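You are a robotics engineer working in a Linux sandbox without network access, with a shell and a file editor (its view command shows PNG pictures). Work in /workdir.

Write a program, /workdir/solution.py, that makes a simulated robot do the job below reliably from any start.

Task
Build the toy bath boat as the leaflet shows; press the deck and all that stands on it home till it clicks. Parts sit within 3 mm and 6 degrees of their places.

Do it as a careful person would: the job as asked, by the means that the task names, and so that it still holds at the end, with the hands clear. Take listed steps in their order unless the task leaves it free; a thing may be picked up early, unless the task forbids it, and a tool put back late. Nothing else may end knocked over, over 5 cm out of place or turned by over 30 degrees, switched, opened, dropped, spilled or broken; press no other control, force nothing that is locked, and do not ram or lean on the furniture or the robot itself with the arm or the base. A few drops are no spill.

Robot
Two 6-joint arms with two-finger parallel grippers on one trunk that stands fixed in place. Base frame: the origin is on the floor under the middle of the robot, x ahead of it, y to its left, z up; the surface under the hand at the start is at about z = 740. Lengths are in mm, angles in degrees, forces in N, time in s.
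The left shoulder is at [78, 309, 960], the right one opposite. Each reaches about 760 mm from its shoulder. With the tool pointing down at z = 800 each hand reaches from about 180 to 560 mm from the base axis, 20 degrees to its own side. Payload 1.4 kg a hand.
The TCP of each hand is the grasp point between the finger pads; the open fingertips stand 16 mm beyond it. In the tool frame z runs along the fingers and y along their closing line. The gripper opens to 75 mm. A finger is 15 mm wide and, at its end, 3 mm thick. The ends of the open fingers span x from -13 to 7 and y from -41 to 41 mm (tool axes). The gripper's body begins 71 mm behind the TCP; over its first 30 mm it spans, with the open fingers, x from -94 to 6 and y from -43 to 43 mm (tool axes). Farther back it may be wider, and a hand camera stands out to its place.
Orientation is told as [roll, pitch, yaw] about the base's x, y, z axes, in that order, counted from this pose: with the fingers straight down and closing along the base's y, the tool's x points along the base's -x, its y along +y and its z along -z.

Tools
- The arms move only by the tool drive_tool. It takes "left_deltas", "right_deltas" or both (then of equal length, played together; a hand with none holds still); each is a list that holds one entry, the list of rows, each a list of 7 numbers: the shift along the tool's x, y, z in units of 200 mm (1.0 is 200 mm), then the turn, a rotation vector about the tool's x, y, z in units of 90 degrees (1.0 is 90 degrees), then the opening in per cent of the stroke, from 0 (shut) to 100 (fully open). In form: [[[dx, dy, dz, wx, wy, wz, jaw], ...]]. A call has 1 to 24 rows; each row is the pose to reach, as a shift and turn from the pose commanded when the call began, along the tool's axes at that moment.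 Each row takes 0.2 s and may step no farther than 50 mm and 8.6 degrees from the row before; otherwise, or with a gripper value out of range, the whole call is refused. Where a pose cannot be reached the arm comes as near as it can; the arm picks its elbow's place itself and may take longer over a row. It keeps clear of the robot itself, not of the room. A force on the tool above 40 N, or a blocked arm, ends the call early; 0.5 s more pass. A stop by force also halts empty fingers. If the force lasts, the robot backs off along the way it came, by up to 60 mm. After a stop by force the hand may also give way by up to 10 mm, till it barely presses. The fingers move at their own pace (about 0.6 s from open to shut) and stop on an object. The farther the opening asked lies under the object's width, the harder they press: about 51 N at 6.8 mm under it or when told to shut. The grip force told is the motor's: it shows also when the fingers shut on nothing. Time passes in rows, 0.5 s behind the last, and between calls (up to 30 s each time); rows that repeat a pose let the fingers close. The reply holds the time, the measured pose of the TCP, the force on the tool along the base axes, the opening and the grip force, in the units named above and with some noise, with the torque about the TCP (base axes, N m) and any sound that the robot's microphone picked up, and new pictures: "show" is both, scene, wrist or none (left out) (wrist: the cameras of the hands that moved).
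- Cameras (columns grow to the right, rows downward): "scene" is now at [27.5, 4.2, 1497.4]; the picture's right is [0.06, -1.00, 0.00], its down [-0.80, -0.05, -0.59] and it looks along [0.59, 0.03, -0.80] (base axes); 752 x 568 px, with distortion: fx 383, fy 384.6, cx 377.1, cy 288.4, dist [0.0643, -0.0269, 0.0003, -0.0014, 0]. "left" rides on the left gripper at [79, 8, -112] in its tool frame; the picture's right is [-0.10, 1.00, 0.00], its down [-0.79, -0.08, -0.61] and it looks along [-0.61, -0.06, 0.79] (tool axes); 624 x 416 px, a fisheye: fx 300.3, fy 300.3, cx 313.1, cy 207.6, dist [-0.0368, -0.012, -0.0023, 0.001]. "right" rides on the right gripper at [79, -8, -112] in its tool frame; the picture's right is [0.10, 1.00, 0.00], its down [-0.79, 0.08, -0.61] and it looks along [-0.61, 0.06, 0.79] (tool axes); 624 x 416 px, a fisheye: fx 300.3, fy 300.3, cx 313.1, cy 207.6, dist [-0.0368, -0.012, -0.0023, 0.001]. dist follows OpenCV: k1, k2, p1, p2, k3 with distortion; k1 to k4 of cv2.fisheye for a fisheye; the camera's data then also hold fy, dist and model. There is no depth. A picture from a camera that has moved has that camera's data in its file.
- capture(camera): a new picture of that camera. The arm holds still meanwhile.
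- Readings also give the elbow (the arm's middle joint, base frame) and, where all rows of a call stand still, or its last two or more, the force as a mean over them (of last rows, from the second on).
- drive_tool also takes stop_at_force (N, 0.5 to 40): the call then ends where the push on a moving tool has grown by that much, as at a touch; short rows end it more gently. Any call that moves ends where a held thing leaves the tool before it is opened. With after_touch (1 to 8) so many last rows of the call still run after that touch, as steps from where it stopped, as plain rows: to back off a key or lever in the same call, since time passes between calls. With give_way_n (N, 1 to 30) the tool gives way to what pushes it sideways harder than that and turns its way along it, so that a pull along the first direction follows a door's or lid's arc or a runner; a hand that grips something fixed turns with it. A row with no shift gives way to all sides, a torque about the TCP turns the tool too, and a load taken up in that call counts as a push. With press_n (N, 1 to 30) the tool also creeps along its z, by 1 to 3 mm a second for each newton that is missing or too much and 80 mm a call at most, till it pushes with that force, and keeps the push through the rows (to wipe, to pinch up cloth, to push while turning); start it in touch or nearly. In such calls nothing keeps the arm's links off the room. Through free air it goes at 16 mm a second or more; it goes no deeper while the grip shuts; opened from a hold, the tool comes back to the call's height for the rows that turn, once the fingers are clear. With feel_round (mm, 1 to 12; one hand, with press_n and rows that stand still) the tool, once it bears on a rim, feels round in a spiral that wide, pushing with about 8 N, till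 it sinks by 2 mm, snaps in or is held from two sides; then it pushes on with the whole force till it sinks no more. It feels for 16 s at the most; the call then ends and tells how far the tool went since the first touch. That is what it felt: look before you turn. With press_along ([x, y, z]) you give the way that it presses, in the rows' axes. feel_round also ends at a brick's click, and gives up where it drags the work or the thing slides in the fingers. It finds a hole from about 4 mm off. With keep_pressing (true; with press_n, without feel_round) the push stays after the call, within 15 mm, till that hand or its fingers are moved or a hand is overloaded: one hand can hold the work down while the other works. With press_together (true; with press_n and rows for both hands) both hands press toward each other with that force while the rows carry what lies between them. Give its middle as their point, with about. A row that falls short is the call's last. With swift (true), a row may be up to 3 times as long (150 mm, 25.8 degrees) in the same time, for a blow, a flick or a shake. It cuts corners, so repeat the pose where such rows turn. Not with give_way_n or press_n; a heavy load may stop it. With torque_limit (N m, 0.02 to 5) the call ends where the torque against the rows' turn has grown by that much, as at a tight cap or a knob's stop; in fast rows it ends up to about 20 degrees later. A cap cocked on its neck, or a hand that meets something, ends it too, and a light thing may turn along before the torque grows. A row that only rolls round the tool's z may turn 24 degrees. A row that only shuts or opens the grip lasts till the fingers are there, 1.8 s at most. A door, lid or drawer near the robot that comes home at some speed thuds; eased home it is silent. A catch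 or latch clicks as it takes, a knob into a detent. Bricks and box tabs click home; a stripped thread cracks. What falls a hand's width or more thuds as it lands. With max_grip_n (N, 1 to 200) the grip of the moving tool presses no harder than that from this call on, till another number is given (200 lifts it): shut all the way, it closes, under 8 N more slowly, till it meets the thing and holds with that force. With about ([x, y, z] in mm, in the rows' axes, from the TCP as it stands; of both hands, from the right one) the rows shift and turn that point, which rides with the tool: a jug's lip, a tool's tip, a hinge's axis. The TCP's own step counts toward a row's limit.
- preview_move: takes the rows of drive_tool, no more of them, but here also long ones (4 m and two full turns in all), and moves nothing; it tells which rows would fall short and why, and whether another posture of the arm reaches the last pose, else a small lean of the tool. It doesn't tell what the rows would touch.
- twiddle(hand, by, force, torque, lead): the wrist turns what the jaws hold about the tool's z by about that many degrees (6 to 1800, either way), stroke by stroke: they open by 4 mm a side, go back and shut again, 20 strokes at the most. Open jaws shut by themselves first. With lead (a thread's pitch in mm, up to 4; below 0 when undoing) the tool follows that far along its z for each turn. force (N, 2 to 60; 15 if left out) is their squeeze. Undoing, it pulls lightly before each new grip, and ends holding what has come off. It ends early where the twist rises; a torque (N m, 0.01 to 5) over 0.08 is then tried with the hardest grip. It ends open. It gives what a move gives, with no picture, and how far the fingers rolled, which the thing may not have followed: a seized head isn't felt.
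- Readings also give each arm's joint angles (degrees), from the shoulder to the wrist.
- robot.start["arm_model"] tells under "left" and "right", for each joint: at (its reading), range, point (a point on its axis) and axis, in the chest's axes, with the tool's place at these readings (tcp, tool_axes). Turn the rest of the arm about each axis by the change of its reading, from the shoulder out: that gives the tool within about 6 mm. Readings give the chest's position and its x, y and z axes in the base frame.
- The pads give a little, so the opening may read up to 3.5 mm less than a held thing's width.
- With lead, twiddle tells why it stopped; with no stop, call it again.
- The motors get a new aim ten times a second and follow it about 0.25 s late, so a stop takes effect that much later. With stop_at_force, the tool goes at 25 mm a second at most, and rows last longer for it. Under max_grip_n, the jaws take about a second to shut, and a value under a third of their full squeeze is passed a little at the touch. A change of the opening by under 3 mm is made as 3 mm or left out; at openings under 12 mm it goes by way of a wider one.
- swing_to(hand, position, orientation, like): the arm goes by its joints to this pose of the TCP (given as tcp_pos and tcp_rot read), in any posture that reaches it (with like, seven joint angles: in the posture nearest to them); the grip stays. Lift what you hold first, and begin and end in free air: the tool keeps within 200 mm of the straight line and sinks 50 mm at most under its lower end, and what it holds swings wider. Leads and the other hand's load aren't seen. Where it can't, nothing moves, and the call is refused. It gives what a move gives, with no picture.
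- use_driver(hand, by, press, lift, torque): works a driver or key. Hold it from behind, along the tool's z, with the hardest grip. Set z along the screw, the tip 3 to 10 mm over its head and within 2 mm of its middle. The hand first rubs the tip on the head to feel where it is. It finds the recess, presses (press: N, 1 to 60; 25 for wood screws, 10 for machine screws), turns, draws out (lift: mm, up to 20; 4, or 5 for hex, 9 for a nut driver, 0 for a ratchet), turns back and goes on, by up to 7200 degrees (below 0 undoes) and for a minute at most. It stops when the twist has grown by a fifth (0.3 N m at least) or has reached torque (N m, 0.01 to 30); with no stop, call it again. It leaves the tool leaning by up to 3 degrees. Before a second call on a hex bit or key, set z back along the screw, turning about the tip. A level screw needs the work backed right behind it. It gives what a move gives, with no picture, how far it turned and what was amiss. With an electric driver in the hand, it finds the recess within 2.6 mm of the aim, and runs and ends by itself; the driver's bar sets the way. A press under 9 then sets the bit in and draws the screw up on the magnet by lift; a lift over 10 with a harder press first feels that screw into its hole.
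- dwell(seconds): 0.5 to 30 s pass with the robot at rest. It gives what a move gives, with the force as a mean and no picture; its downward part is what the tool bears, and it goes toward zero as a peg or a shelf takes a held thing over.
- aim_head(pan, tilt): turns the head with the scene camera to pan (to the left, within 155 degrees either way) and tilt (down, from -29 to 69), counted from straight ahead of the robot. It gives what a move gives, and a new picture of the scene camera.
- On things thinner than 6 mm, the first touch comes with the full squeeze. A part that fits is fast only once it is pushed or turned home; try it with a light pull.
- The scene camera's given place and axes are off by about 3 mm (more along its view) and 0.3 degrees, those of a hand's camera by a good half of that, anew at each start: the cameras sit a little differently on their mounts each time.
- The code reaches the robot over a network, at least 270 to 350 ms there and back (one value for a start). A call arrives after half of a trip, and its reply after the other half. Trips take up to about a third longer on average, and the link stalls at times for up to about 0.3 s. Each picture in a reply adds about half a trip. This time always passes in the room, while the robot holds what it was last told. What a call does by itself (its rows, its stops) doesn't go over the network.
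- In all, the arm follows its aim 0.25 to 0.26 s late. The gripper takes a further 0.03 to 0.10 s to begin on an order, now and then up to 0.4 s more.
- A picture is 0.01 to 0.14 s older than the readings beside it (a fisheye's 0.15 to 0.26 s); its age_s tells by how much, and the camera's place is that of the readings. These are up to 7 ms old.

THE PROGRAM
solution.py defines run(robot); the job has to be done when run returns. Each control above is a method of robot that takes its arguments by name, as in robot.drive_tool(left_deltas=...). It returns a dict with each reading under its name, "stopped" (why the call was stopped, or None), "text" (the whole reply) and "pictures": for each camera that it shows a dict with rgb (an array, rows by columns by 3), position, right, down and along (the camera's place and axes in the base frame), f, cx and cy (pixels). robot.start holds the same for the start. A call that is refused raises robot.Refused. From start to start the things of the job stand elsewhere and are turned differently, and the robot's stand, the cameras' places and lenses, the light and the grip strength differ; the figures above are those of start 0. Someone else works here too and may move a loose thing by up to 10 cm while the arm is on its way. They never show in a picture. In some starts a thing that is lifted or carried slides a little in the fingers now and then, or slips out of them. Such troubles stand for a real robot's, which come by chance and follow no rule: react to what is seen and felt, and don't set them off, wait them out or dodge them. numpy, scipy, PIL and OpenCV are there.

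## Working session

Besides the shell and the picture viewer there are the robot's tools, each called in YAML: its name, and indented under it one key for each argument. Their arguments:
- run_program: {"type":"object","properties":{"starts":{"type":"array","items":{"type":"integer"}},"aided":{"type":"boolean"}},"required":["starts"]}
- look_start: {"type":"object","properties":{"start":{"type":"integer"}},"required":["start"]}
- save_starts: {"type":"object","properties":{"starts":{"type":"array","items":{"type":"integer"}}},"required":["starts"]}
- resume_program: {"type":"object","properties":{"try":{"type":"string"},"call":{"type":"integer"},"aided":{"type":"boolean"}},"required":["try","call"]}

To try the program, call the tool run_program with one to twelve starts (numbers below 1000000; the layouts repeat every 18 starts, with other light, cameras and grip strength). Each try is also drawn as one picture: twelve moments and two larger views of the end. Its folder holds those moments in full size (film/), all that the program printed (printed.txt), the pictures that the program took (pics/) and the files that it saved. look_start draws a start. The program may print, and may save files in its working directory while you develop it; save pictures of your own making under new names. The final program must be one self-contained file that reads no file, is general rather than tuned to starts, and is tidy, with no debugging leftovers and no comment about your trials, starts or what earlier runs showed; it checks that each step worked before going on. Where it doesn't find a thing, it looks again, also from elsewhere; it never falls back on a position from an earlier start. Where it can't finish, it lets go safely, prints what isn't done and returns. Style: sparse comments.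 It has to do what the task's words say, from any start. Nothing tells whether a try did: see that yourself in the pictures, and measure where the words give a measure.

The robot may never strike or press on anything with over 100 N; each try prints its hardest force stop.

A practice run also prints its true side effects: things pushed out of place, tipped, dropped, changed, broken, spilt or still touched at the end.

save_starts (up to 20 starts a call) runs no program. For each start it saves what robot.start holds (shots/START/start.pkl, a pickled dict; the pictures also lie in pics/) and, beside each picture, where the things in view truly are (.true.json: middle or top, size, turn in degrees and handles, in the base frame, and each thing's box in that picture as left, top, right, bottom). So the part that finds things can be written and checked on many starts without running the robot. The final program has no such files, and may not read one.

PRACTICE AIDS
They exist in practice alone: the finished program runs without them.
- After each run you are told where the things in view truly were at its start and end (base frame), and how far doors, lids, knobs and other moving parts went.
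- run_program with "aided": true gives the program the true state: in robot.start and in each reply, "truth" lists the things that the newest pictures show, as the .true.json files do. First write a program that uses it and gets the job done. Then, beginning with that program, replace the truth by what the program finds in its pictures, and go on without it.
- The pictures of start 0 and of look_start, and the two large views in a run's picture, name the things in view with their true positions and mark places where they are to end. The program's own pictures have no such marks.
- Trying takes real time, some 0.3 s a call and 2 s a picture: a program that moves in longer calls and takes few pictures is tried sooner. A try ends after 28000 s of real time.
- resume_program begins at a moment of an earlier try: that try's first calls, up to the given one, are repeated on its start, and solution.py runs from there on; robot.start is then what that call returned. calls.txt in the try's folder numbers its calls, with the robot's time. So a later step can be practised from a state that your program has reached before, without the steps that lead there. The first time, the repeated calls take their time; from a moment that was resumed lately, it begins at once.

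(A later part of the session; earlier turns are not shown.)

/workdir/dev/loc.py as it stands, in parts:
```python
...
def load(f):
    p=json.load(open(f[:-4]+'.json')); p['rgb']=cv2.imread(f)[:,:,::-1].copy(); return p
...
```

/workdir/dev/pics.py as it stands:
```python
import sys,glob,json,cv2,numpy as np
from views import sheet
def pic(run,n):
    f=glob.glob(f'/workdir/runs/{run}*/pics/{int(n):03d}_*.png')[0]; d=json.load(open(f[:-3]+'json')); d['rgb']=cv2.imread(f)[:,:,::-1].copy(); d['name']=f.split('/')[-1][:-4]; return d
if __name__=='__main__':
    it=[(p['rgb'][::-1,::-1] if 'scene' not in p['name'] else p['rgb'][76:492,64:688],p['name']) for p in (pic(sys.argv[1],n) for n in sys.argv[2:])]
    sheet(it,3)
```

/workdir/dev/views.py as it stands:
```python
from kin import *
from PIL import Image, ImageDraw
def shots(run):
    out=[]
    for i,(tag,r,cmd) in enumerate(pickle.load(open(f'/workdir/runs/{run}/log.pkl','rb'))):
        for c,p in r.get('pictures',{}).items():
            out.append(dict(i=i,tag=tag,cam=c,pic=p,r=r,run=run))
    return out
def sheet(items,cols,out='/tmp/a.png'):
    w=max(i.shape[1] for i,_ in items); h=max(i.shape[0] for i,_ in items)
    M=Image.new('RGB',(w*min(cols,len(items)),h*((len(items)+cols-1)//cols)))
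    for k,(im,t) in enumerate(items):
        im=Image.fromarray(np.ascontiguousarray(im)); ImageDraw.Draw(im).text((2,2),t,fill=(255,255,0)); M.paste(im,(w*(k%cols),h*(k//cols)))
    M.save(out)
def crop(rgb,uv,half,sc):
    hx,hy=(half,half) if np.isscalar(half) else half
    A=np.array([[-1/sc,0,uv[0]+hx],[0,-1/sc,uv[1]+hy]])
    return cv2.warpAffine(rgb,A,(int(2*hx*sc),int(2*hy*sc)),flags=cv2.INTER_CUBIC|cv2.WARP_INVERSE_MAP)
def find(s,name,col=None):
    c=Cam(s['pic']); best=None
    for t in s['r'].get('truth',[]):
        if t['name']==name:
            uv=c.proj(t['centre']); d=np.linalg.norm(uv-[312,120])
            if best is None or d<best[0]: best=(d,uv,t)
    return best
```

View /tmp/a.png

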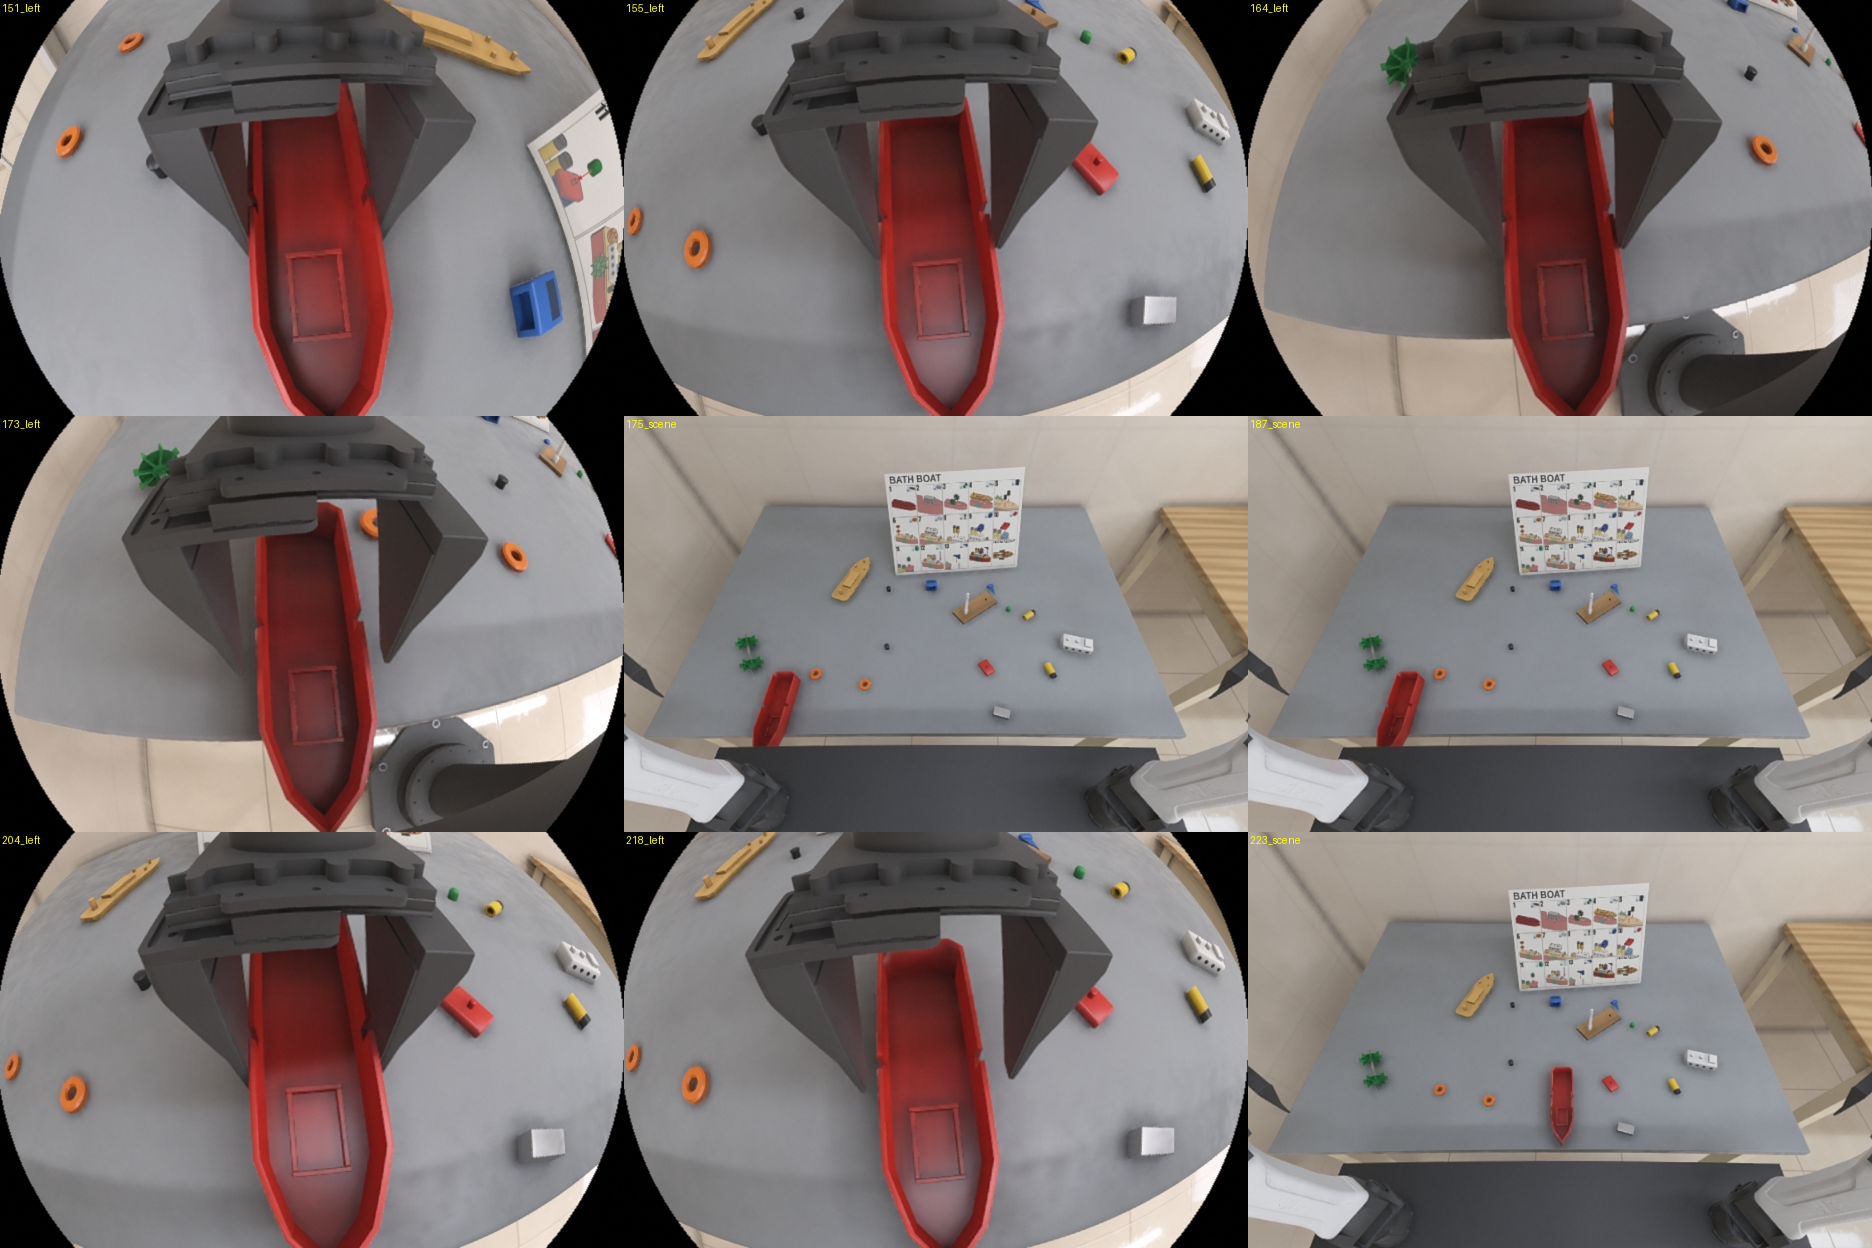

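```bash
cd /workdir && grep -n "def table_side" -A28 src/*.py | cut -d- -f3- | cut -c1-170; grep -n "NARROWEST" src/*.py | head -3; cat > dev/t62.py <<'E'
import glob,json,cv2,numpy as np
from pics import pic
from views import sheet
it=[]
for s in range(300,318):
    run=('044' if s<312 else '045')+f'_start{s}'
    f=sorted(glob.glob(f'/workdir/runs/{run}/pics/*_scene.png'),key=lambda f:int(f.split('/')[-1].split('_')[0]))[2]
    d=json.load(open(f[:-3]+'json')); im=cv2.imread(f)
    R=np.array([d['right'],d['down'],d['along']]); c=np.array(d['position'])
    K=np.array([[d['f'],0,d['cx']],[0,d.get('fy',d['f']),d['cy']],[0,0,1]])
    X,Y=np.meshgrid(np.arange(400,100,-1.0),np.arange(460,-461,-1.5),indexing='ij')
    P=(np.stack([X,Y,np.full_like(X,740)],-1).reshape(-1,3)-c)@R.T
    uv=cv2.projectPoints(P,np.zeros(3),np.zeros(3),K,np.array(d['dist'],float))[0].reshape(*X.shape,2).astype(np.float32)
    top=cv2.remap(im,uv[...,0],uv[...,1],cv2.INTER_LINEAR)
    for x,col in((270,(0,0,255)),(200,(0,255,0))): top[400-x,::4]=col
    it.append((top[60:270,:,::-1].copy(),str(s%18)))
sheet(it,3)
E
cd dev && python t62.py
```

```text
src/f_find.py:46:def table_side(view, side):
    """How far the table reaches to one side: up to the first step in colour that runs all along it."""
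    ys = np.arange(NARROWEST, 700.0, 5.0)
    X = np.stack(np.broadcast_arrays(np.arange(280.0, 760.0, 8.0)[:, None], side * ys, TABLE), -1)
    colours = np.log(sample(view.image, view.project(X).astype(np.float32)) + 0.02)
    steps = np.percentile(np.linalg.norm(colours[:, 4:] - colours[:, :-4], axis=2), 20, axis=0)
    return ys[2:-2][steps > 0.08].min(initial=ys[-1])


class Finder:
    """Finds a part in what the known ones leave unexplained of a picture: first by its colours, then by its edges."""

    def __init__(self, view, known, kind, shape):
        self.view, self.known, self.kind, self.shape = copy.copy(view), known, kind, shape
        self.view.frame = Frame(view.frame.world())
        uv = np.stack(np.meshgrid(np.arange(0, view.size[0], 2), np.arange(0, view.size[1], 2)), -1).reshape(-1, 2) + 0.5
        X = view.on_level(uv, TABLE)
        depth, paint, _ = view.cast(known, uv)
        self.table = self._mask((X[:, 0] > 205) & (np.hypot(X[:, 0] - 60, np.abs(X[:, 1]) - 300) < 830) & (np.abs(X[:, 1]) < 760), 0)
        self.free = ~self._mask(np.isfinite(view.cast(view.blockers, uv)[0]) | ~view.shows(uv), 4)
        self.relative = view.image / self._bare_table(self.free & self.table & ~self._mask(np.isfinite(depth), 2))
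        maps = likeness(self.relative)
        for k in np.unique(paint[np.isfinite(depth)]):
            explained = (np.maximum(maps[2 * k], maps[2 * k + 1]) > -0.7) | (self.relative.mean(-1) < 0.3)
            self.free &= ~(self._mask(paint == k, 2 if view.lens.fisheye else 1) & explained)
        self.maps = [m * self.free for m in maps]

    def _mask(self, cells, grow):
        mask = cv2.resize(cells.reshape(self.view.size[1] // 2, -1).astype(np.uint8), tuple(self.view.size), interpolation=cv2.INTER_NEAREST)
src/f_find.py:7:NARROWEST = 290.0
src/f_find.py:48:    ys = np.arange(NARROWEST, 700.0, 5.0)
src/h_plan.py:45:        self.rig, self.sides = rig, (NARROWEST, NARROWEST)
```

View /tmp/a.png

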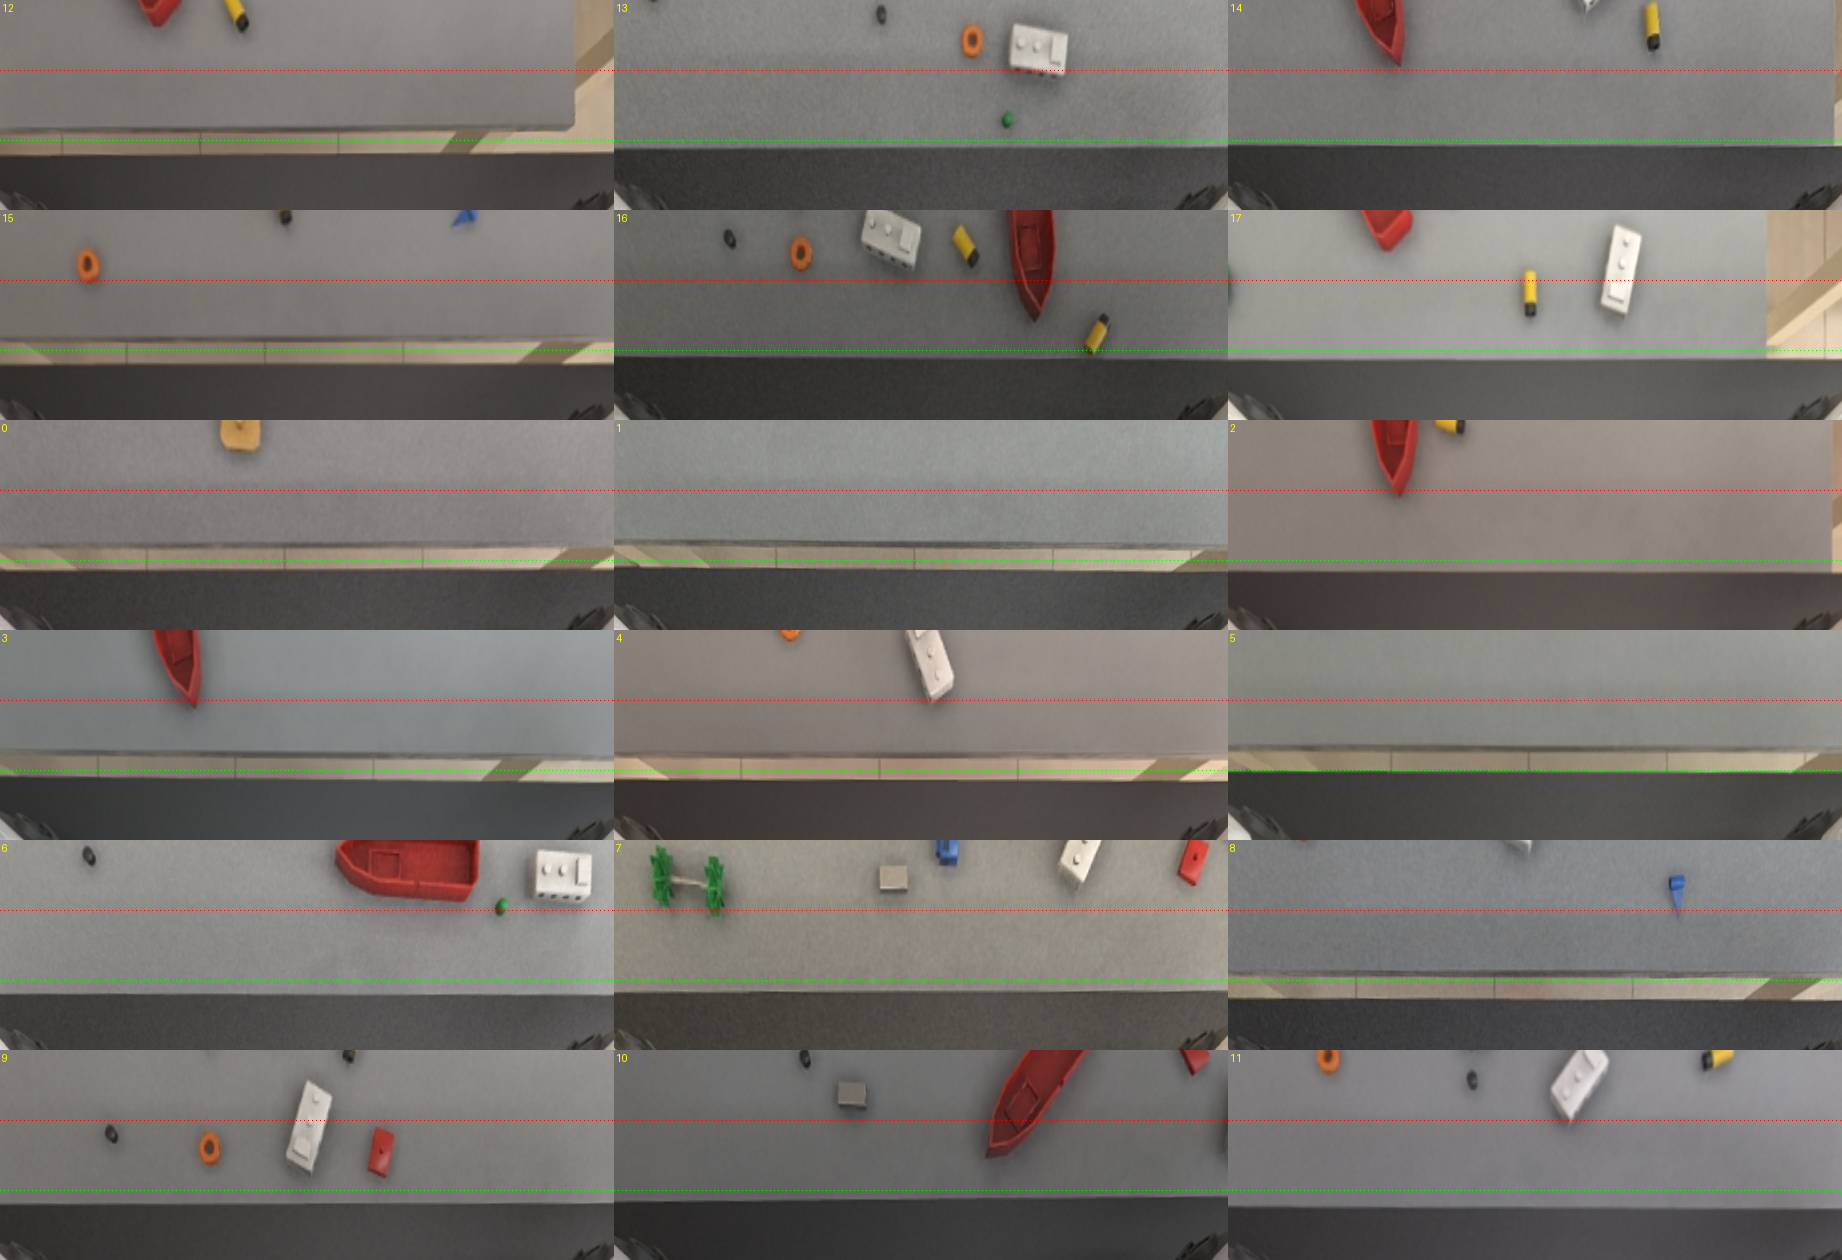

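run_program:
  starts: [317,412,413,414,415,416,417,50003,50005,50007,50015,50019]

```text
start 317: the program ran to its end; ended at 1841 s after 1105 calls; force stops 0; side effects: none; picture: runs/049_start317/film.png
truly, at the start (base frame, mm): red boat hull middle [463.0, 33.0, 760.0], turned -93.0 degrees; steel ballast block middle [360.0, 85.0, 749.0], turned 120.0 degrees; green paddle axle middle [673.0, 21.0, 765.0], turned -130.0 degrees; orange life ring middle [334.0, 306.0, 744.0], turned 9.0 degrees; orange life ring middle [556.0, 299.0, 744.0], turned 119.0 degrees; beige boat deck middle [554.0, 82.0, 757.0], turned -86.0 degrees; black bollard middle [411.0, 237.0, 748.0], turned -168.0 degrees; black bollard middle [310.0, 93.0, 748.0], turned 116.0 degrees; white cabin middle [309.0, -63.0, 758.0], turned -46.0 degrees; blue wheelhouse middle [465.0, 217.0, 753.0], turned 149.0 degrees; red roof middle [410.0, -138.0, 749.0], turned 161.0 degrees; green beacon middle [367.0, -316.0, 749.0], turned -77.0 degrees; white mast middle [604.0, -132.0, 795.0], turned -70.0 degrees; blue pennant middle [509.0, -227.0, 744.0], turned 30.0 degrees; yellow smokestack middle [335.0, -266.0, 749.0], turned 109.0 degrees; yellow smokestack middle [466.0, -148.0, 749.0], turned 112.0 degrees
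truly, at the end (base frame, mm): red boat hull middle [335.0, 4.0, 760.0], turned -179.0 degrees; green paddle axle middle [350.0, 4.0, 769.0], turned -179.0 degrees; orange life ring middle [415.0, 6.0, 800.0], turned -105.0 degrees; beige boat deck middle [335.0, 4.0, 790.0], turned -179.0 degrees; black bollard middle [293.0, 19.0, 794.0], turned -66.0 degrees; black bollard middle [293.0, -13.0, 794.0], turned -126.0 degrees; white cabin middle [352.0, 5.0, 804.0], turned -179.0 degrees; blue wheelhouse middle [328.0, 4.0, 830.0], turned -179.0 degrees; red roof middle [328.0, 4.0, 850.0], turned -179.0 degrees; green beacon middle [328.0, 4.0, 860.0], turned -24.0 degrees; white mast middle [263.0, 2.0, 831.0], turned -103.0 degrees; blue pennant middle [277.0, 3.0, 877.0], turned -178.0 degrees; yellow smokestack middle [356.0, 5.0, 834.0], turned -174.0 degrees; yellow smokestack middle [380.0, 5.0, 834.0], turned 169.0 degrees
The boat is built.

start 412: the program ran to its end; ended at 1910 s after 1194 calls; force stops 0; side effects: none; picture: runs/049_start412/film.png
truly, at the start (base frame, mm): red boat hull middle [325.0, -160.0, 760.0], turned -173.0 degrees; steel ballast block middle [575.0, 248.0, 749.0], turned 6.0 degrees; green paddle axle middle [404.0, 377.0, 765.0], turned 19.0 degrees; orange life ring middle [290.0, 177.0, 744.0], turned -161.0 degrees; orange life ring middle [405.0, 257.0, 744.0], turned 144.0 degrees; beige boat deck middle [483.0, 34.0, 757.0], turned -157.0 degrees; black bollard middle [303.0, 282.0, 748.0], turned 63.0 degrees; black bollard middle [346.0, 186.0, 748.0], turned 95.0 degrees; white cabin middle [303.0, 42.0, 758.0], turned -108.0 degrees; blue wheelhouse middle [631.0, -240.0,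 753.0], turned -80.0 degrees; red roof middle [608.0, -103.0, 749.0], turned -98.0 degrees; green beacon middle [500.0, -91.0, 749.0], turned 76.0 degrees; white mast middle [550.0, -190.0, 795.0], turned -90.0 degrees; blue pennant middle [440.0, -296.0, 744.0], turned 56.0 degrees; yellow smokestack middle [211.0, -264.0, 749.0], turned -40.0 degrees; yellow smokestack middle [297.0, -69.0, 749.0], turned -136.0 degrees
truly, at the end (base frame, mm): red boat hull middle [333.0, 0.0, 760.0], turned 180.0 degrees; green paddle axle middle [347.0, -1.0, 769.0], turned 180.0 degrees; orange life ring middle [412.0, 0.0, 791.0], turned -92.0 degrees; orange life ring middle [412.0, -1.0, 800.0], turned -65.0 degrees; beige boat deck middle [333.0, 0.0, 790.0], turned 180.0 degrees; black bollard middle [292.0, 17.0, 794.0], turned 74.0 degrees; black bollard middle [291.0, -15.0, 794.0], turned 176.0 degrees; white cabin middle [350.0, 0.0, 804.0], turned 179.0 degrees; blue wheelhouse middle [326.0, 0.0, 830.0], turned 179.0 degrees; red roof middle [326.0, 0.0, 850.0], turned 180.0 degrees; green beacon middle [326.0, 0.0, 860.0], turned -41.0 degrees; white mast middle [261.0, 1.0, 831.0], turned 158.0 degrees; blue pennant middle [275.0, 1.0, 877.0], turned -180.0 degrees; yellow smokestack middle [354.0, 0.0, 834.0], turned -175.0 degrees; yellow smokestack middle [378.0, 0.0, 834.0], turned 176.0 degrees
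Setback: the cabin is not where it was
The boat is built.

start 413: the program ran to its end; ended at 1808 s after 1145 calls; force stops 0; side effects: none; picture: runs/049_start413/film.png
truly, at the start (base frame, mm): red boat hull middle [392.0, 263.0, 760.0], turned 36.0 degrees; steel ballast block middle [234.0, 662.0, 749.0], turned 60.0 degrees; green paddle axle middle [269.0, 506.0, 765.0], turned 161.0 degrees; orange life ring middle [641.0, 387.0, 744.0], turned 15.0 degrees; orange life ring middle [351.0, 612.0, 744.0], turned 144.0 degrees; beige boat deck middle [542.0, 290.0, 757.0], turned -93.0 degrees; black bollard middle [632.0, 432.0, 748.0], turned -166.0 degrees; black bollard middle [496.0, 544.0, 748.0], turned 27.0 degrees; white cabin middle [270.0, -125.0, 758.0], turned 164.0 degrees; blue wheelhouse middle [436.0, 15.0, 753.0], turned 66.0 degrees; red roof middle [371.0, 132.0, 749.0], turned -52.0 degrees; green beacon middle [681.0, -76.0, 749.0], turned -95.0 degrees; white mast middle [623.0, 90.0, 795.0], turned -112.0 degrees; blue pennant middle [607.0, 272.0, 744.0], turned 91.0 degrees; yellow smokestack middle [489.0, -107.0, 749.0], turned -85.0 degrees; yellow smokestack middle [252.0, 8.0, 749.0], turned -178.0 degrees
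truly, at the end (base frame, mm): red boat hull middle [330.0, 1.0, 760.0], turned -179.0 degrees; green paddle axle middle [345.0, 1.0, 769.0], turned 1.0 degrees; orange life ring middle [410.0, 2.0, 800.0], turned -131.0 degrees; beige boat deck middle [330.0, 1.0, 790.0], turned -178.0 degrees; black bollard middle [289.0, -16.0, 794.0], turned -38.0 degrees; black bollard middle [288.0, 16.0, 794.0], turned -101.0 degrees; white cabin middle [348.0, 1.0, 804.0], turned -179.0 degrees; blue wheelhouse middle [324.0, 1.0, 830.0], turned -178.0 degrees; red roof middle [324.0, 1.0, 850.0], turned 2.0 degrees; green beacon middle [324.0, 1.0, 860.0], turned 37.0 degrees; white mast middle [259.0, -1.0, 831.0], turned -73.0 degrees; blue pennant middle [273.0, -1.0, 877.0], turned -179.0 degrees; yellow smokestack middle [376.0, 2.0, 834.0], turned -82.0 degrees; yellow smokestack middle [352.0, 1.0, 834.0], turned -175.0 degrees
The boat is built.

start 414: the program ran to its end; ended at 1933 s after 1264 calls; force stops 0; side effects: none; picture: runs/049_start414/film.png
truly, at the start (base frame, mm): red boat hull middle [695.0, -118.0, 760.0], turned -90.0 degrees; steel ballast block middle [665.0, 218.0, 749.0], turned 8.0 degrees; green paddle axle middle [433.0, 284.0, 765.0], turned -171.0 degrees; orange life ring middle [523.0, 191.0, 744.0], turned 127.0 degrees; orange life ring middle [510.0, 319.0, 744.0], turned 38.0 degrees; beige boat deck middle [407.0, 94.0, 757.0], turned -5.0 degrees; black bollard middle [393.0, 183.0, 748.0], turned 130.0 degrees; black bollard middle [462.0, 194.0, 748.0], turned 57.0 degrees; white cabin middle [578.0, -5.0, 758.0], turned -112.0 degrees; blue wheelhouse middle [379.0, -94.0, 753.0], turned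 20.0 degrees; red roof middle [459.0, -115.0, 749.0], turned -25.0 degrees; green beacon middle [479.0, -236.0, 749.0], turned -42.0 degrees; white mast middle [587.0, -119.0, 795.0], turned -118.0 degrees; blue pennant middle [725.0, -271.0, 744.0], turned -158.0 degrees; yellow smokestack middle [369.0, -301.0, 749.0], turned 113.0 degrees; yellow smokestack middle [569.0, -411.0, 749.0], turned 60.0 degrees
truly, at the end (base frame, mm): red boat hull middle [333.0, 1.0, 760.0], turned -180.0 degrees; green paddle axle middle [348.0, 0.0, 769.0], turned -180.0 degrees; orange life ring middle [413.0, 1.0, 800.0], turned -11.0 degrees; beige boat deck middle [333.0, 1.0, 790.0], turned 180.0 degrees; black bollard middle [291.0, -15.0, 794.0], turned -114.0 degrees; black bollard middle [291.0, 17.0, 794.0], turned 156.0 degrees; white cabin middle [350.0, 1.0, 804.0], turned 180.0 degrees; blue wheelhouse middle [326.0, 1.0, 830.0], turned -180.0 degrees; red roof middle [326.0, 1.0, 850.0], turned 1.0 degrees; green beacon middle [326.0, 1.0, 860.0], turned 49.0 degrees; white mast middle [261.0, 1.0, 831.0], turned -124.0 degrees; blue pennant middle [275.0, 1.0, 877.0], turned -180.0 degrees; yellow smokestack middle [378.0, 1.0, 834.0], turned 82.0 degrees; yellow smokestack middle [354.0, 1.0, 834.0], turned -172.0 degrees
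Setback: the right arm stopped: stopped in row 7 (right hand): the held thing left the tool; the commanded pose is now the measured one
The boat is built.

start 415: the program ran to its end; ended at 2003 s after 1256 calls; force stops 0; side effects: none; picture: runs/049_start415/film.png
truly, at the start (base frame, mm): red boat hull middle [486.0, -91.0, 760.0], turned 161.0 degrees; steel ballast block middle [687.0, 366.0, 749.0], turned 53.0 degrees; green paddle axle middle [660.0, 251.0, 765.0], turned 125.0 degrees; orange life ring middle [469.0, 201.0, 744.0], turned -143.0 degrees; orange life ring middle [629.0, -4.0, 744.0], turned 171.0 degrees; beige boat deck middle [716.0, 26.0, 757.0], turned 103.0 degrees; black bollard middle [461.0, 269.0, 748.0], turned 23.0 degrees; black bollard middle [570.0, 92.0, 748.0], turned -86.0 degrees; white cabin middle [699.0, -150.0, 758.0], turned 160.0 degrees; blue wheelhouse middle [416.0, -308.0, 753.0], turned -113.0 degrees; red roof middle [485.0, -331.0, 749.0], turned -110.0 degrees; green beacon middle [429.0, -391.0, 749.0], turned 4.0 degrees; white mast middle [634.0, -293.0, 795.0], turned -71.0 degrees; blue pennant middle [367.0, -397.0, 744.0], turned 69.0 degrees; yellow smokestack middle [547.0, 37.0, 749.0], turned -41.0 degrees; yellow smokestack middle [552.0, -356.0, 749.0], turned 71.0 degrees
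truly, at the end (base frame, mm): red boat hull middle [332.0, 0.0, 760.0], turned 179.0 degrees; green paddle axle middle [347.0, -1.0, 769.0], turned 0.0 degrees; orange life ring middle [411.0, 0.0, 800.0], turned 0.0 degrees; beige boat deck middle [332.0, 0.0, 790.0], turned 180.0 degrees; black bollard middle [291.0, 16.0, 794.0], turned 122.0 degrees; black bollard middle [291.0, -16.0, 794.0], turned -53.0 degrees; white cabin middle [350.0, 0.0, 804.0], turned 180.0 degrees; blue wheelhouse middle [326.0, 0.0, 830.0], turned 179.0 degrees; red roof middle [326.0, 0.0, 850.0], turned 179.0 degrees; green beacon middle [326.0, 0.0, 860.0], turned 114.0 degrees; white mast middle [261.0, 1.0, 831.0], turned -43.0 degrees; blue pennant middle [275.0, 1.0, 877.0], turned -180.0 degrees; yellow smokestack middle [378.0, 0.0, 834.0], turned 153.0 degrees; yellow smokestack middle [354.0, 0.0, 834.0], turned 171.0 degrees
The boat is built.

start 416: the program ran to its end; ended at 1835 s after 1144 calls; force stops 0; side effects: none; picture: runs/049_start416/film.png
truly, at the start (base frame, mm): red boat hull middle [363.0, 205.0, 760.0], turned -178.0 degrees; steel ballast block middle [477.0, 332.0, 749.0], turned 56.0 degrees; green paddle axle middle [455.0, 533.0, 765.0], turned -8.0 degrees; orange life ring middle [651.0, 315.0, 744.0], turned -92.0 degrees; orange life ring middle [449.0, 625.0, 744.0], turned 142.0 degrees; beige boat deck middle [569.0, 248.0, 757.0], turned -91.0 degrees; black bollard middle [502.0, 393.0, 748.0], turned -59.0 degrees; black bollard middle [421.0, 310.0, 748.0], turned 154.0 degrees; white cabin middle [440.0, 107.0, 758.0], turned 12.0 degrees; blue wheelhouse middle [720.0, 255.0, 753.0], turned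 35.0 degrees; red roof middle [643.0, 223.0, 749.0], turned -20.0 degrees; green beacon middle [358.0, -56.0, 749.0], turned -49.0 degrees; white mast middle [546.0, 5.0, 795.0], turned -103.0 degrees; blue pennant middle [631.0, -41.0, 744.0], turned -145.0 degrees; yellow smokestack middle [335.0, 124.0, 749.0], turned -103.0 degrees; yellow smokestack middle [447.0, -35.0, 749.0], turned 158.0 degrees
truly, at the end (base frame, mm): red boat hull middle [328.0, 4.0, 760.0], turned -180.0 degrees; green paddle axle middle [343.0, 3.0, 769.0], turned -180.0 degrees; orange life ring middle [407.0, 5.0, 800.0], turned -112.0 degrees; beige boat deck middle [328.0, 4.0, 790.0], turned -179.0 degrees; black bollard middle [287.0, 19.0, 794.0], turned -166.0 degrees; black bollard middle [287.0, -13.0, 794.0], turned -120.0 degrees; white cabin middle [346.0, 4.0, 804.0], turned -179.0 degrees; blue wheelhouse middle [322.0, 3.0, 830.0], turned -179.0 degrees; red roof middle [322.0, 3.0, 850.0], turned 1.0 degrees; green beacon middle [322.0, 3.0, 860.0], turned -57.0 degrees; white mast middle [257.0, 3.0, 831.0], turned -52.0 degrees; blue pennant middle [270.0, 3.0, 877.0], turned -179.0 degrees; yellow smokestack middle [374.0, 4.0, 834.0], turned -147.0 degrees; yellow smokestack middle [350.0, 4.0, 834.0], turned -171.0 degrees
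Setback: the hull is not where it was
The boat is built.

start 417: the program ran to its end; ended at 2043 s after 1238 calls; force stops 0; side effects: none; picture: runs/049_start417/film.png
truly, at the start (base frame, mm): red boat hull middle [353.0, 207.0, 760.0], turned -160.0 degrees; steel ballast block middle [507.0, 556.0, 749.0], turned 69.0 degrees; green paddle axle middle [508.0, 414.0, 765.0], turned -129.0 degrees; orange life ring middle [680.0, 62.0, 744.0], turned 81.0 degrees; orange life ring middle [425.0, 493.0, 744.0], turned 93.0 degrees; beige boat deck middle [515.0, 73.0, 757.0], turned -96.0 degrees; black bollard middle [566.0, 228.0, 748.0], turned 45.0 degrees; black bollard middle [439.0, 308.0, 748.0], turned 149.0 degrees; white cabin middle [405.0, -8.0, 758.0], turned -80.0 degrees; blue wheelhouse middle [503.0, -111.0, 753.0], turned 85.0 degrees; red roof middle [624.0, 195.0, 749.0], turned 91.0 degrees; green beacon middle [581.0, -264.0, 749.0], turned -166.0 degrees; white mast middle [608.0, -76.0, 795.0], turned -81.0 degrees; blue pennant middle [470.0, -245.0, 744.0], turned -74.0 degrees; yellow smokestack middle [758.0, 71.0, 749.0], turned 42.0 degrees; yellow smokestack middle [425.0, -124.0, 749.0], turned 16.0 degrees
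truly, at the end (base frame, mm): red boat hull middle [325.0, -3.0, 760.0], turned -179.0 degrees; green paddle axle middle [339.0, -4.0, 769.0], turned -179.0 degrees; orange life ring middle [404.0, -2.0, 800.0], turned -161.0 degrees; beige boat deck middle [325.0, -3.0, 790.0], turned -179.0 degrees; black bollard middle [283.0, 13.0, 794.0], turned -50.0 degrees; black bollard middle [283.0, -19.0, 794.0], turned -127.0 degrees; white cabin middle [342.0, -2.0, 804.0], turned -179.0 degrees; blue wheelhouse middle [318.0, -3.0, 830.0], turned -180.0 degrees; red roof middle [318.0, -3.0, 850.0], turned 0.0 degrees; green beacon middle [318.0, -3.0, 860.0], turned 88.0 degrees; white mast middle [253.0, -3.0, 831.0], turned -3.0 degrees; blue pennant middle [267.0, -3.0, 877.0], turned -179.0 degrees; yellow smokestack middle [346.0, -2.0, 834.0], turned -12.0 degrees; yellow smokestack middle [370.0, -2.0, 834.0], turned 175.0 degrees
The boat is built.

start 50003: the program ran to its end; ended at 1849 s after 1165 calls; force stops 0; side effects: none; picture: runs/049_start50003/film.png
truly, at the start (base frame, mm): red boat hull middle [392.0, 263.0, 760.0], turned 36.0 degrees; steel ballast block middle [234.0, 662.0, 749.0], turned 60.0 degrees; green paddle axle middle [269.0, 506.0, 765.0], turned 161.0 degrees; orange life ring middle [641.0, 387.0, 744.0], turned 15.0 degrees; orange life ring middle [351.0, 612.0, 744.0], turned 144.0 degrees; beige boat deck middle [542.0, 290.0, 757.0], turned -93.0 degrees; black bollard middle [632.0, 432.0, 748.0], turned -166.0 degrees; black bollard middle [496.0, 544.0, 748.0], turned 27.0 degrees; white cabin middle [270.0, -125.0, 758.0], turned 164.0 degrees; blue wheelhouse middle [436.0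, 15.0, 753.0], turned 66.0 degrees; red roof middle [371.0, 132.0, 749.0], turned -52.0 degrees; green beacon middle [681.0, -76.0, 749.0], turned -95.0 degrees; white mast middle [623.0, 90.0, 795.0], turned -112.0 degrees; blue pennant middle [607.0, 272.0, 744.0], turned 91.0 degrees; yellow smokestack middle [489.0, -107.0, 749.0], turned -85.0 degrees; yellow smokestack middle [252.0, 8.0, 749.0], turned -178.0 degrees
truly, at the end (base frame, mm): red boat hull middle [325.0, 0.0, 760.0], turned -179.0 degrees; green paddle axle middle [340.0, 0.0, 769.0], turned 1.0 degrees; orange life ring middle [404.0, 1.0, 800.0], turned -134.0 degrees; beige boat deck middle [325.0, 0.0, 790.0], turned -179.0 degrees; black bollard middle [284.0, -17.0, 794.0], turned -35.0 degrees; black bollard middle [283.0, 15.0, 794.0], turned 99.0 degrees; white cabin middle [342.0, 0.0, 804.0], turned -179.0 degrees; blue wheelhouse middle [318.0, 0.0, 830.0], turned -179.0 degrees; red roof middle [318.0, 0.0, 850.0], turned 1.0 degrees; green beacon middle [318.0, 0.0, 860.0], turned 17.0 degrees; white mast middle [253.0, -1.0, 831.0], turned -74.0 degrees; blue pennant middle [267.0, -1.0, 877.0], turned -179.0 degrees; yellow smokestack middle [370.0, 1.0, 834.0], turned -83.0 degrees; yellow smokestack middle [346.0, 0.0, 834.0], turned 175.0 degrees
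The boat is built.

start 50005: the program ran to its end; ended at 316 s after 133 calls; force stops 0; side effects: none; picture: runs/049_start50005/film.png
truly, at the start (base frame, mm): red boat hull middle [486.0, -91.0, 760.0], turned 161.0 degrees; steel ballast block middle [687.0, 366.0, 749.0], turned 53.0 degrees; green paddle axle middle [660.0, 251.0, 765.0], turned 125.0 degrees; orange life ring middle [469.0, 201.0, 744.0], turned -143.0 degrees; orange life ring middle [629.0, -4.0, 744.0], turned 171.0 degrees; beige boat deck middle [716.0, 26.0, 757.0], turned 103.0 degrees; black bollard middle [461.0, 269.0, 748.0], turned 23.0 degrees; black bollard middle [570.0, 92.0, 748.0], turned -86.0 degrees; white cabin middle [699.0, -150.0, 758.0], turned 160.0 degrees; blue wheelhouse middle [416.0, -308.0, 753.0], turned -113.0 degrees; red roof middle [485.0, -331.0, 749.0], turned -110.0 degrees; green beacon middle [429.0, -391.0, 749.0], turned 4.0 degrees; white mast middle [634.0, -293.0, 795.0], turned -71.0 degrees; blue pennant middle [367.0, -397.0, 744.0], turned 69.0 degrees; yellow smokestack middle [547.0, 37.0, 749.0], turned -41.0 degrees; yellow smokestack middle [552.0, -356.0, 749.0], turned 71.0 degrees
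truly, at the end (base frame, mm): red boat hull middle [333.0, -1.0, 760.0], turned -180.0 degrees; steel ballast block middle [463.0, 287.0, 751.0], turned -40.0 degrees; green paddle axle middle [660.0, 251.0, 765.0], turned 125.0 degrees; orange life ring middle [469.0, 201.0, 744.0], turned -143.0 degrees; orange life ring middle [629.0, -4.0, 744.0], turned 171.0 degrees; beige boat deck middle [716.0, 26.0, 757.0], turned 103.0 degrees; black bollard middle [299.0, 48.0, 747.0], turned 117.0 degrees; black bollard middle [570.0, 92.0, 748.0], turned -86.0 degrees; white cabin middle [699.0, -150.0, 758.0], turned 160.0 degrees; blue wheelhouse middle [416.0, -308.0, 753.0], turned -113.0 degrees; red roof middle [485.0, -331.0, 749.0], turned -110.0 degrees; green beacon middle [429.0, -391.0, 749.0], turned 4.0 degrees; white mast middle [634.0, -293.0, 795.0], turned -71.0 degrees; blue pennant middle [367.0, -397.0, 744.0], turned 69.0 degrees; yellow smokestack middle [547.0, 37.0, 749.0], turned -41.0 degrees; yellow smokestack middle [552.0, -356.0, 749.0], turned 71.0 degrees
Setback: the left arm stopped: stopped in row 10 (left hand): the held thing left the tool; the commanded pose is now the measured one
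Setback: the ballast is not where it seemed
Setback: the ballast is not where it seemed
Setback: the ballast is not where it seemed
Setback: the ballast is not where it seemed
Setback: the ballast is not where it seemed
Not home: ballast, axle, deck, port bollard, starboard bollard, lower ring, upper ring, cabin, aft stack, fore stack, wheelhouse, roof, beacon, mast, pennant

start 50007: the program ran to its end; ended at 2279 s after 1290 calls; force stops 0; side effects: none; picture: runs/049_start50007/film.png
truly, at the start (base frame, mm): red boat hull middle [353.0, 207.0, 760.0], turned -160.0 degrees; steel ballast block middle [507.0, 556.0, 749.0], turned 69.0 degrees; green paddle axle middle [508.0, 414.0, 765.0], turned -129.0 degrees; orange life ring middle [680.0, 62.0, 744.0], turned 81.0 degrees; orange life ring middle [425.0, 493.0, 744.0], turned 93.0 degrees; beige boat deck middle [515.0, 73.0, 757.0], turned -96.0 degrees; black bollard middle [439.0, 308.0, 748.0], turned 149.0 degrees; white cabin middle [405.0, -8.0, 758.0], turned -80.0 degrees; blue wheelhouse middle [503.0, -111.0, 753.0], turned 85.0 degrees; red roof middle [624.0, 195.0, 749.0], turned 91.0 degrees; green beacon middle [581.0, -264.0, 749.0], turned -166.0 degrees; white mast middle [608.0, -76.0, 795.0], turned -81.0 degrees; blue pennant middle [470.0, -245.0, 744.0], turned -74.0 degrees; yellow smokestack middle [758.0, 71.0, 749.0], turned 42.0 degrees; yellow smokestack middle [425.0, -124.0, 749.0], turned 16.0 degrees; peg board middle [614.0, -116.0, 750.0], turned -81.0 degrees
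truly, at the end (base frame, mm): red boat hull middle [332.0, -4.0, 760.0], turned 178.0 degrees; green paddle axle middle [347.0, -5.0, 769.0], turned 178.0 degrees; orange life ring middle [412.0, -7.0, 800.0], turned -156.0 degrees; beige boat deck middle [332.0, -4.0, 790.0], turned 178.0 degrees; black bollard middle [290.0, -19.0, 794.0], turned -57.0 degrees; black bollard middle [292.0, 13.0, 794.0], turned -124.0 degrees; white cabin middle [350.0, -5.0, 804.0], turned 178.0 degrees; blue wheelhouse middle [326.0, -4.0, 830.0], turned 178.0 degrees; red roof middle [326.0, -4.0, 850.0], turned -2.0 degrees; green beacon middle [326.0, -4.0, 860.0], turned 86.0 degrees; white mast middle [261.0, -2.0, 831.0], turned -10.0 degrees; blue pennant middle [275.0, -2.0, 877.0], turned 179.0 degrees; yellow smokestack middle [354.0, -5.0, 834.0], turned -19.0 degrees; yellow smokestack middle [378.0, -6.0, 834.0], turned -167.0 degrees
Setback: the jaws missed the stack
The boat is built.

start 50015: the program ran to its end; ended at 1726 s after 1054 calls; force stops 0; side effects: none; picture: runs/049_start50015/film.png
truly, at the start (base frame, mm): red boat hull middle [463.0, 33.0, 760.0], turned -93.0 degrees; steel ballast block middle [360.0, 85.0, 749.0], turned 120.0 degrees; green paddle axle middle [673.0, 21.0, 765.0], turned -130.0 degrees; orange life ring middle [334.0, 306.0, 744.0], turned 9.0 degrees; orange life ring middle [556.0, 299.0, 744.0], turned 119.0 degrees; beige boat deck middle [554.0, 82.0, 757.0], turned -86.0 degrees; black bollard middle [411.0, 237.0, 748.0], turned -168.0 degrees; black bollard middle [310.0, 93.0, 748.0], turned 116.0 degrees; white cabin middle [309.0, -63.0, 758.0], turned -46.0 degrees; blue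 wheelhouse middle [465.0, 217.0, 753.0], turned 149.0 degrees; red roof middle [410.0, -138.0, 749.0], turned 161.0 degrees; green beacon middle [367.0, -316.0, 749.0], turned -77.0 degrees; white mast middle [604.0, -132.0, 795.0], turned -70.0 degrees; blue pennant middle [509.0, -227.0, 744.0], turned 30.0 degrees; yellow smokestack middle [335.0, -266.0, 749.0], turned 109.0 degrees; yellow smokestack middle [466.0, -148.0, 749.0], turned 112.0 degrees
truly, at the end (base frame, mm): red boat hull middle [332.0, -6.0, 760.0], turned 178.0 degrees; green paddle axle middle [346.0, -7.0, 769.0], turned 179.0 degrees; orange life ring middle [411.0, -9.0, 800.0], turned -96.0 degrees; beige boat deck middle [332.0, -6.0, 790.0], turned 178.0 degrees; black bollard middle [291.0, 12.0, 794.0], turned -63.0 degrees; black bollard middle [290.0, -20.0, 794.0], turned -131.0 degrees; white cabin middle [349.0, -6.0, 804.0], turned 178.0 degrees; blue wheelhouse middle [325.0, -6.0, 830.0], turned 178.0 degrees; red roof middle [325.0, -6.0, 850.0], turned 178.0 degrees; green beacon middle [325.0, -6.0, 860.0], turned -22.0 degrees; white mast middle [260.0, -4.0, 831.0], turned -106.0 degrees; blue pennant middle [274.0, -4.0, 877.0], turned 179.0 degrees; yellow smokestack middle [353.0, -6.0, 834.0], turned -175.0 degrees; yellow smokestack middle [377.0, -7.0, 834.0], turned -166.0 degrees
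The boat is built.

start 50019: the program ran to its end; ended at 4245 s after 2433 calls; force stops 0; side effects: none; picture: runs/049_start50019/film.png
truly, at the start (base frame, mm): red boat hull middle [469.0, 125.0, 760.0], turned 93.0 degrees; steel ballast block middle [716.0, 209.0, 749.0], turned 105.0 degrees; green paddle axle middle [680.0, 477.0, 765.0], turned 81.0 degrees; orange life ring middle [571.0, 238.0, 744.0], turned 25.0 degrees; orange life ring middle [284.0, 322.0, 744.0], turned -19.0 degrees; beige boat deck middle [612.0, 17.0, 757.0], turned 98.0 degrees; black bollard middle [547.0, 368.0, 748.0], turned 135.0 degrees; black bollard middle [542.0, 288.0, 748.0], turned -159.0 degrees; white cabin middle [526.0, -333.0, 758.0], turned -129.0 degrees; blue wheelhouse middle [697.0, -19.0, 753.0], turned 40.0 degrees; red roof middle [767.0, -114.0, 749.0], turned 68.0 degrees; green beacon middle [404.0, -25.0, 749.0], turned 35.0 degrees; white mast middle [593.0, -160.0, 795.0], turned -93.0 degrees; blue pennant middle [333.0, -236.0, 744.0], turned -65.0 degrees; yellow smokestack middle [671.0, -256.0, 749.0], turned -77.0 degrees; yellow smokestack middle [347.0, 31.0, 749.0], turned -167.0 degrees
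truly, at the end (base frame, mm): red boat hull middle [331.0, -2.0, 760.0], turned -178.0 degrees; green paddle axle middle [345.0, -1.0, 769.0], turned 2.0 degrees; orange life ring middle [410.0, 0.0, 800.0], turned -22.0 degrees; beige boat deck middle [331.0, -2.0, 790.0], turned -178.0 degrees; black bollard middle [289.0, 12.0, 794.0], turned 26.0 degrees; black bollard middle [290.0, -20.0, 794.0], turned 106.0 degrees; white cabin middle [348.0, -2.0, 804.0], turned -178.0 degrees; blue wheelhouse middle [769.0, -50.0, 753.0], turned 33.0 degrees; red roof middle [767.0, -114.0, 749.0], turned 68.0 degrees; green beacon middle [429.0, -201.0, 749.0], turned 31.0 degrees; white mast middle [433.0, -363.0, 785.0], turned 180.0 degrees; blue pennant middle [333.0, -236.0, 744.0], turned -65.0 degrees; yellow smokestack middle [352.0, -1.0, 834.0], turned 146.0 degrees; yellow smokestack middle [376.0, -1.0, 834.0], turned -178.0 degrees
Setback: the wheelhouse does not come to stand within reach
Setback: the wheelhouse does not come to stand within reach
Setback: the wheelhouse does not come to stand within reach
Setback: the wheelhouse does not come to stand within reach
Setback: the wheelhouse does not come to stand within reach
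Setback: the wheelhouse does not come to stand within reach
Not home: wheelhouse, roof, beacon, mast, pennant
```

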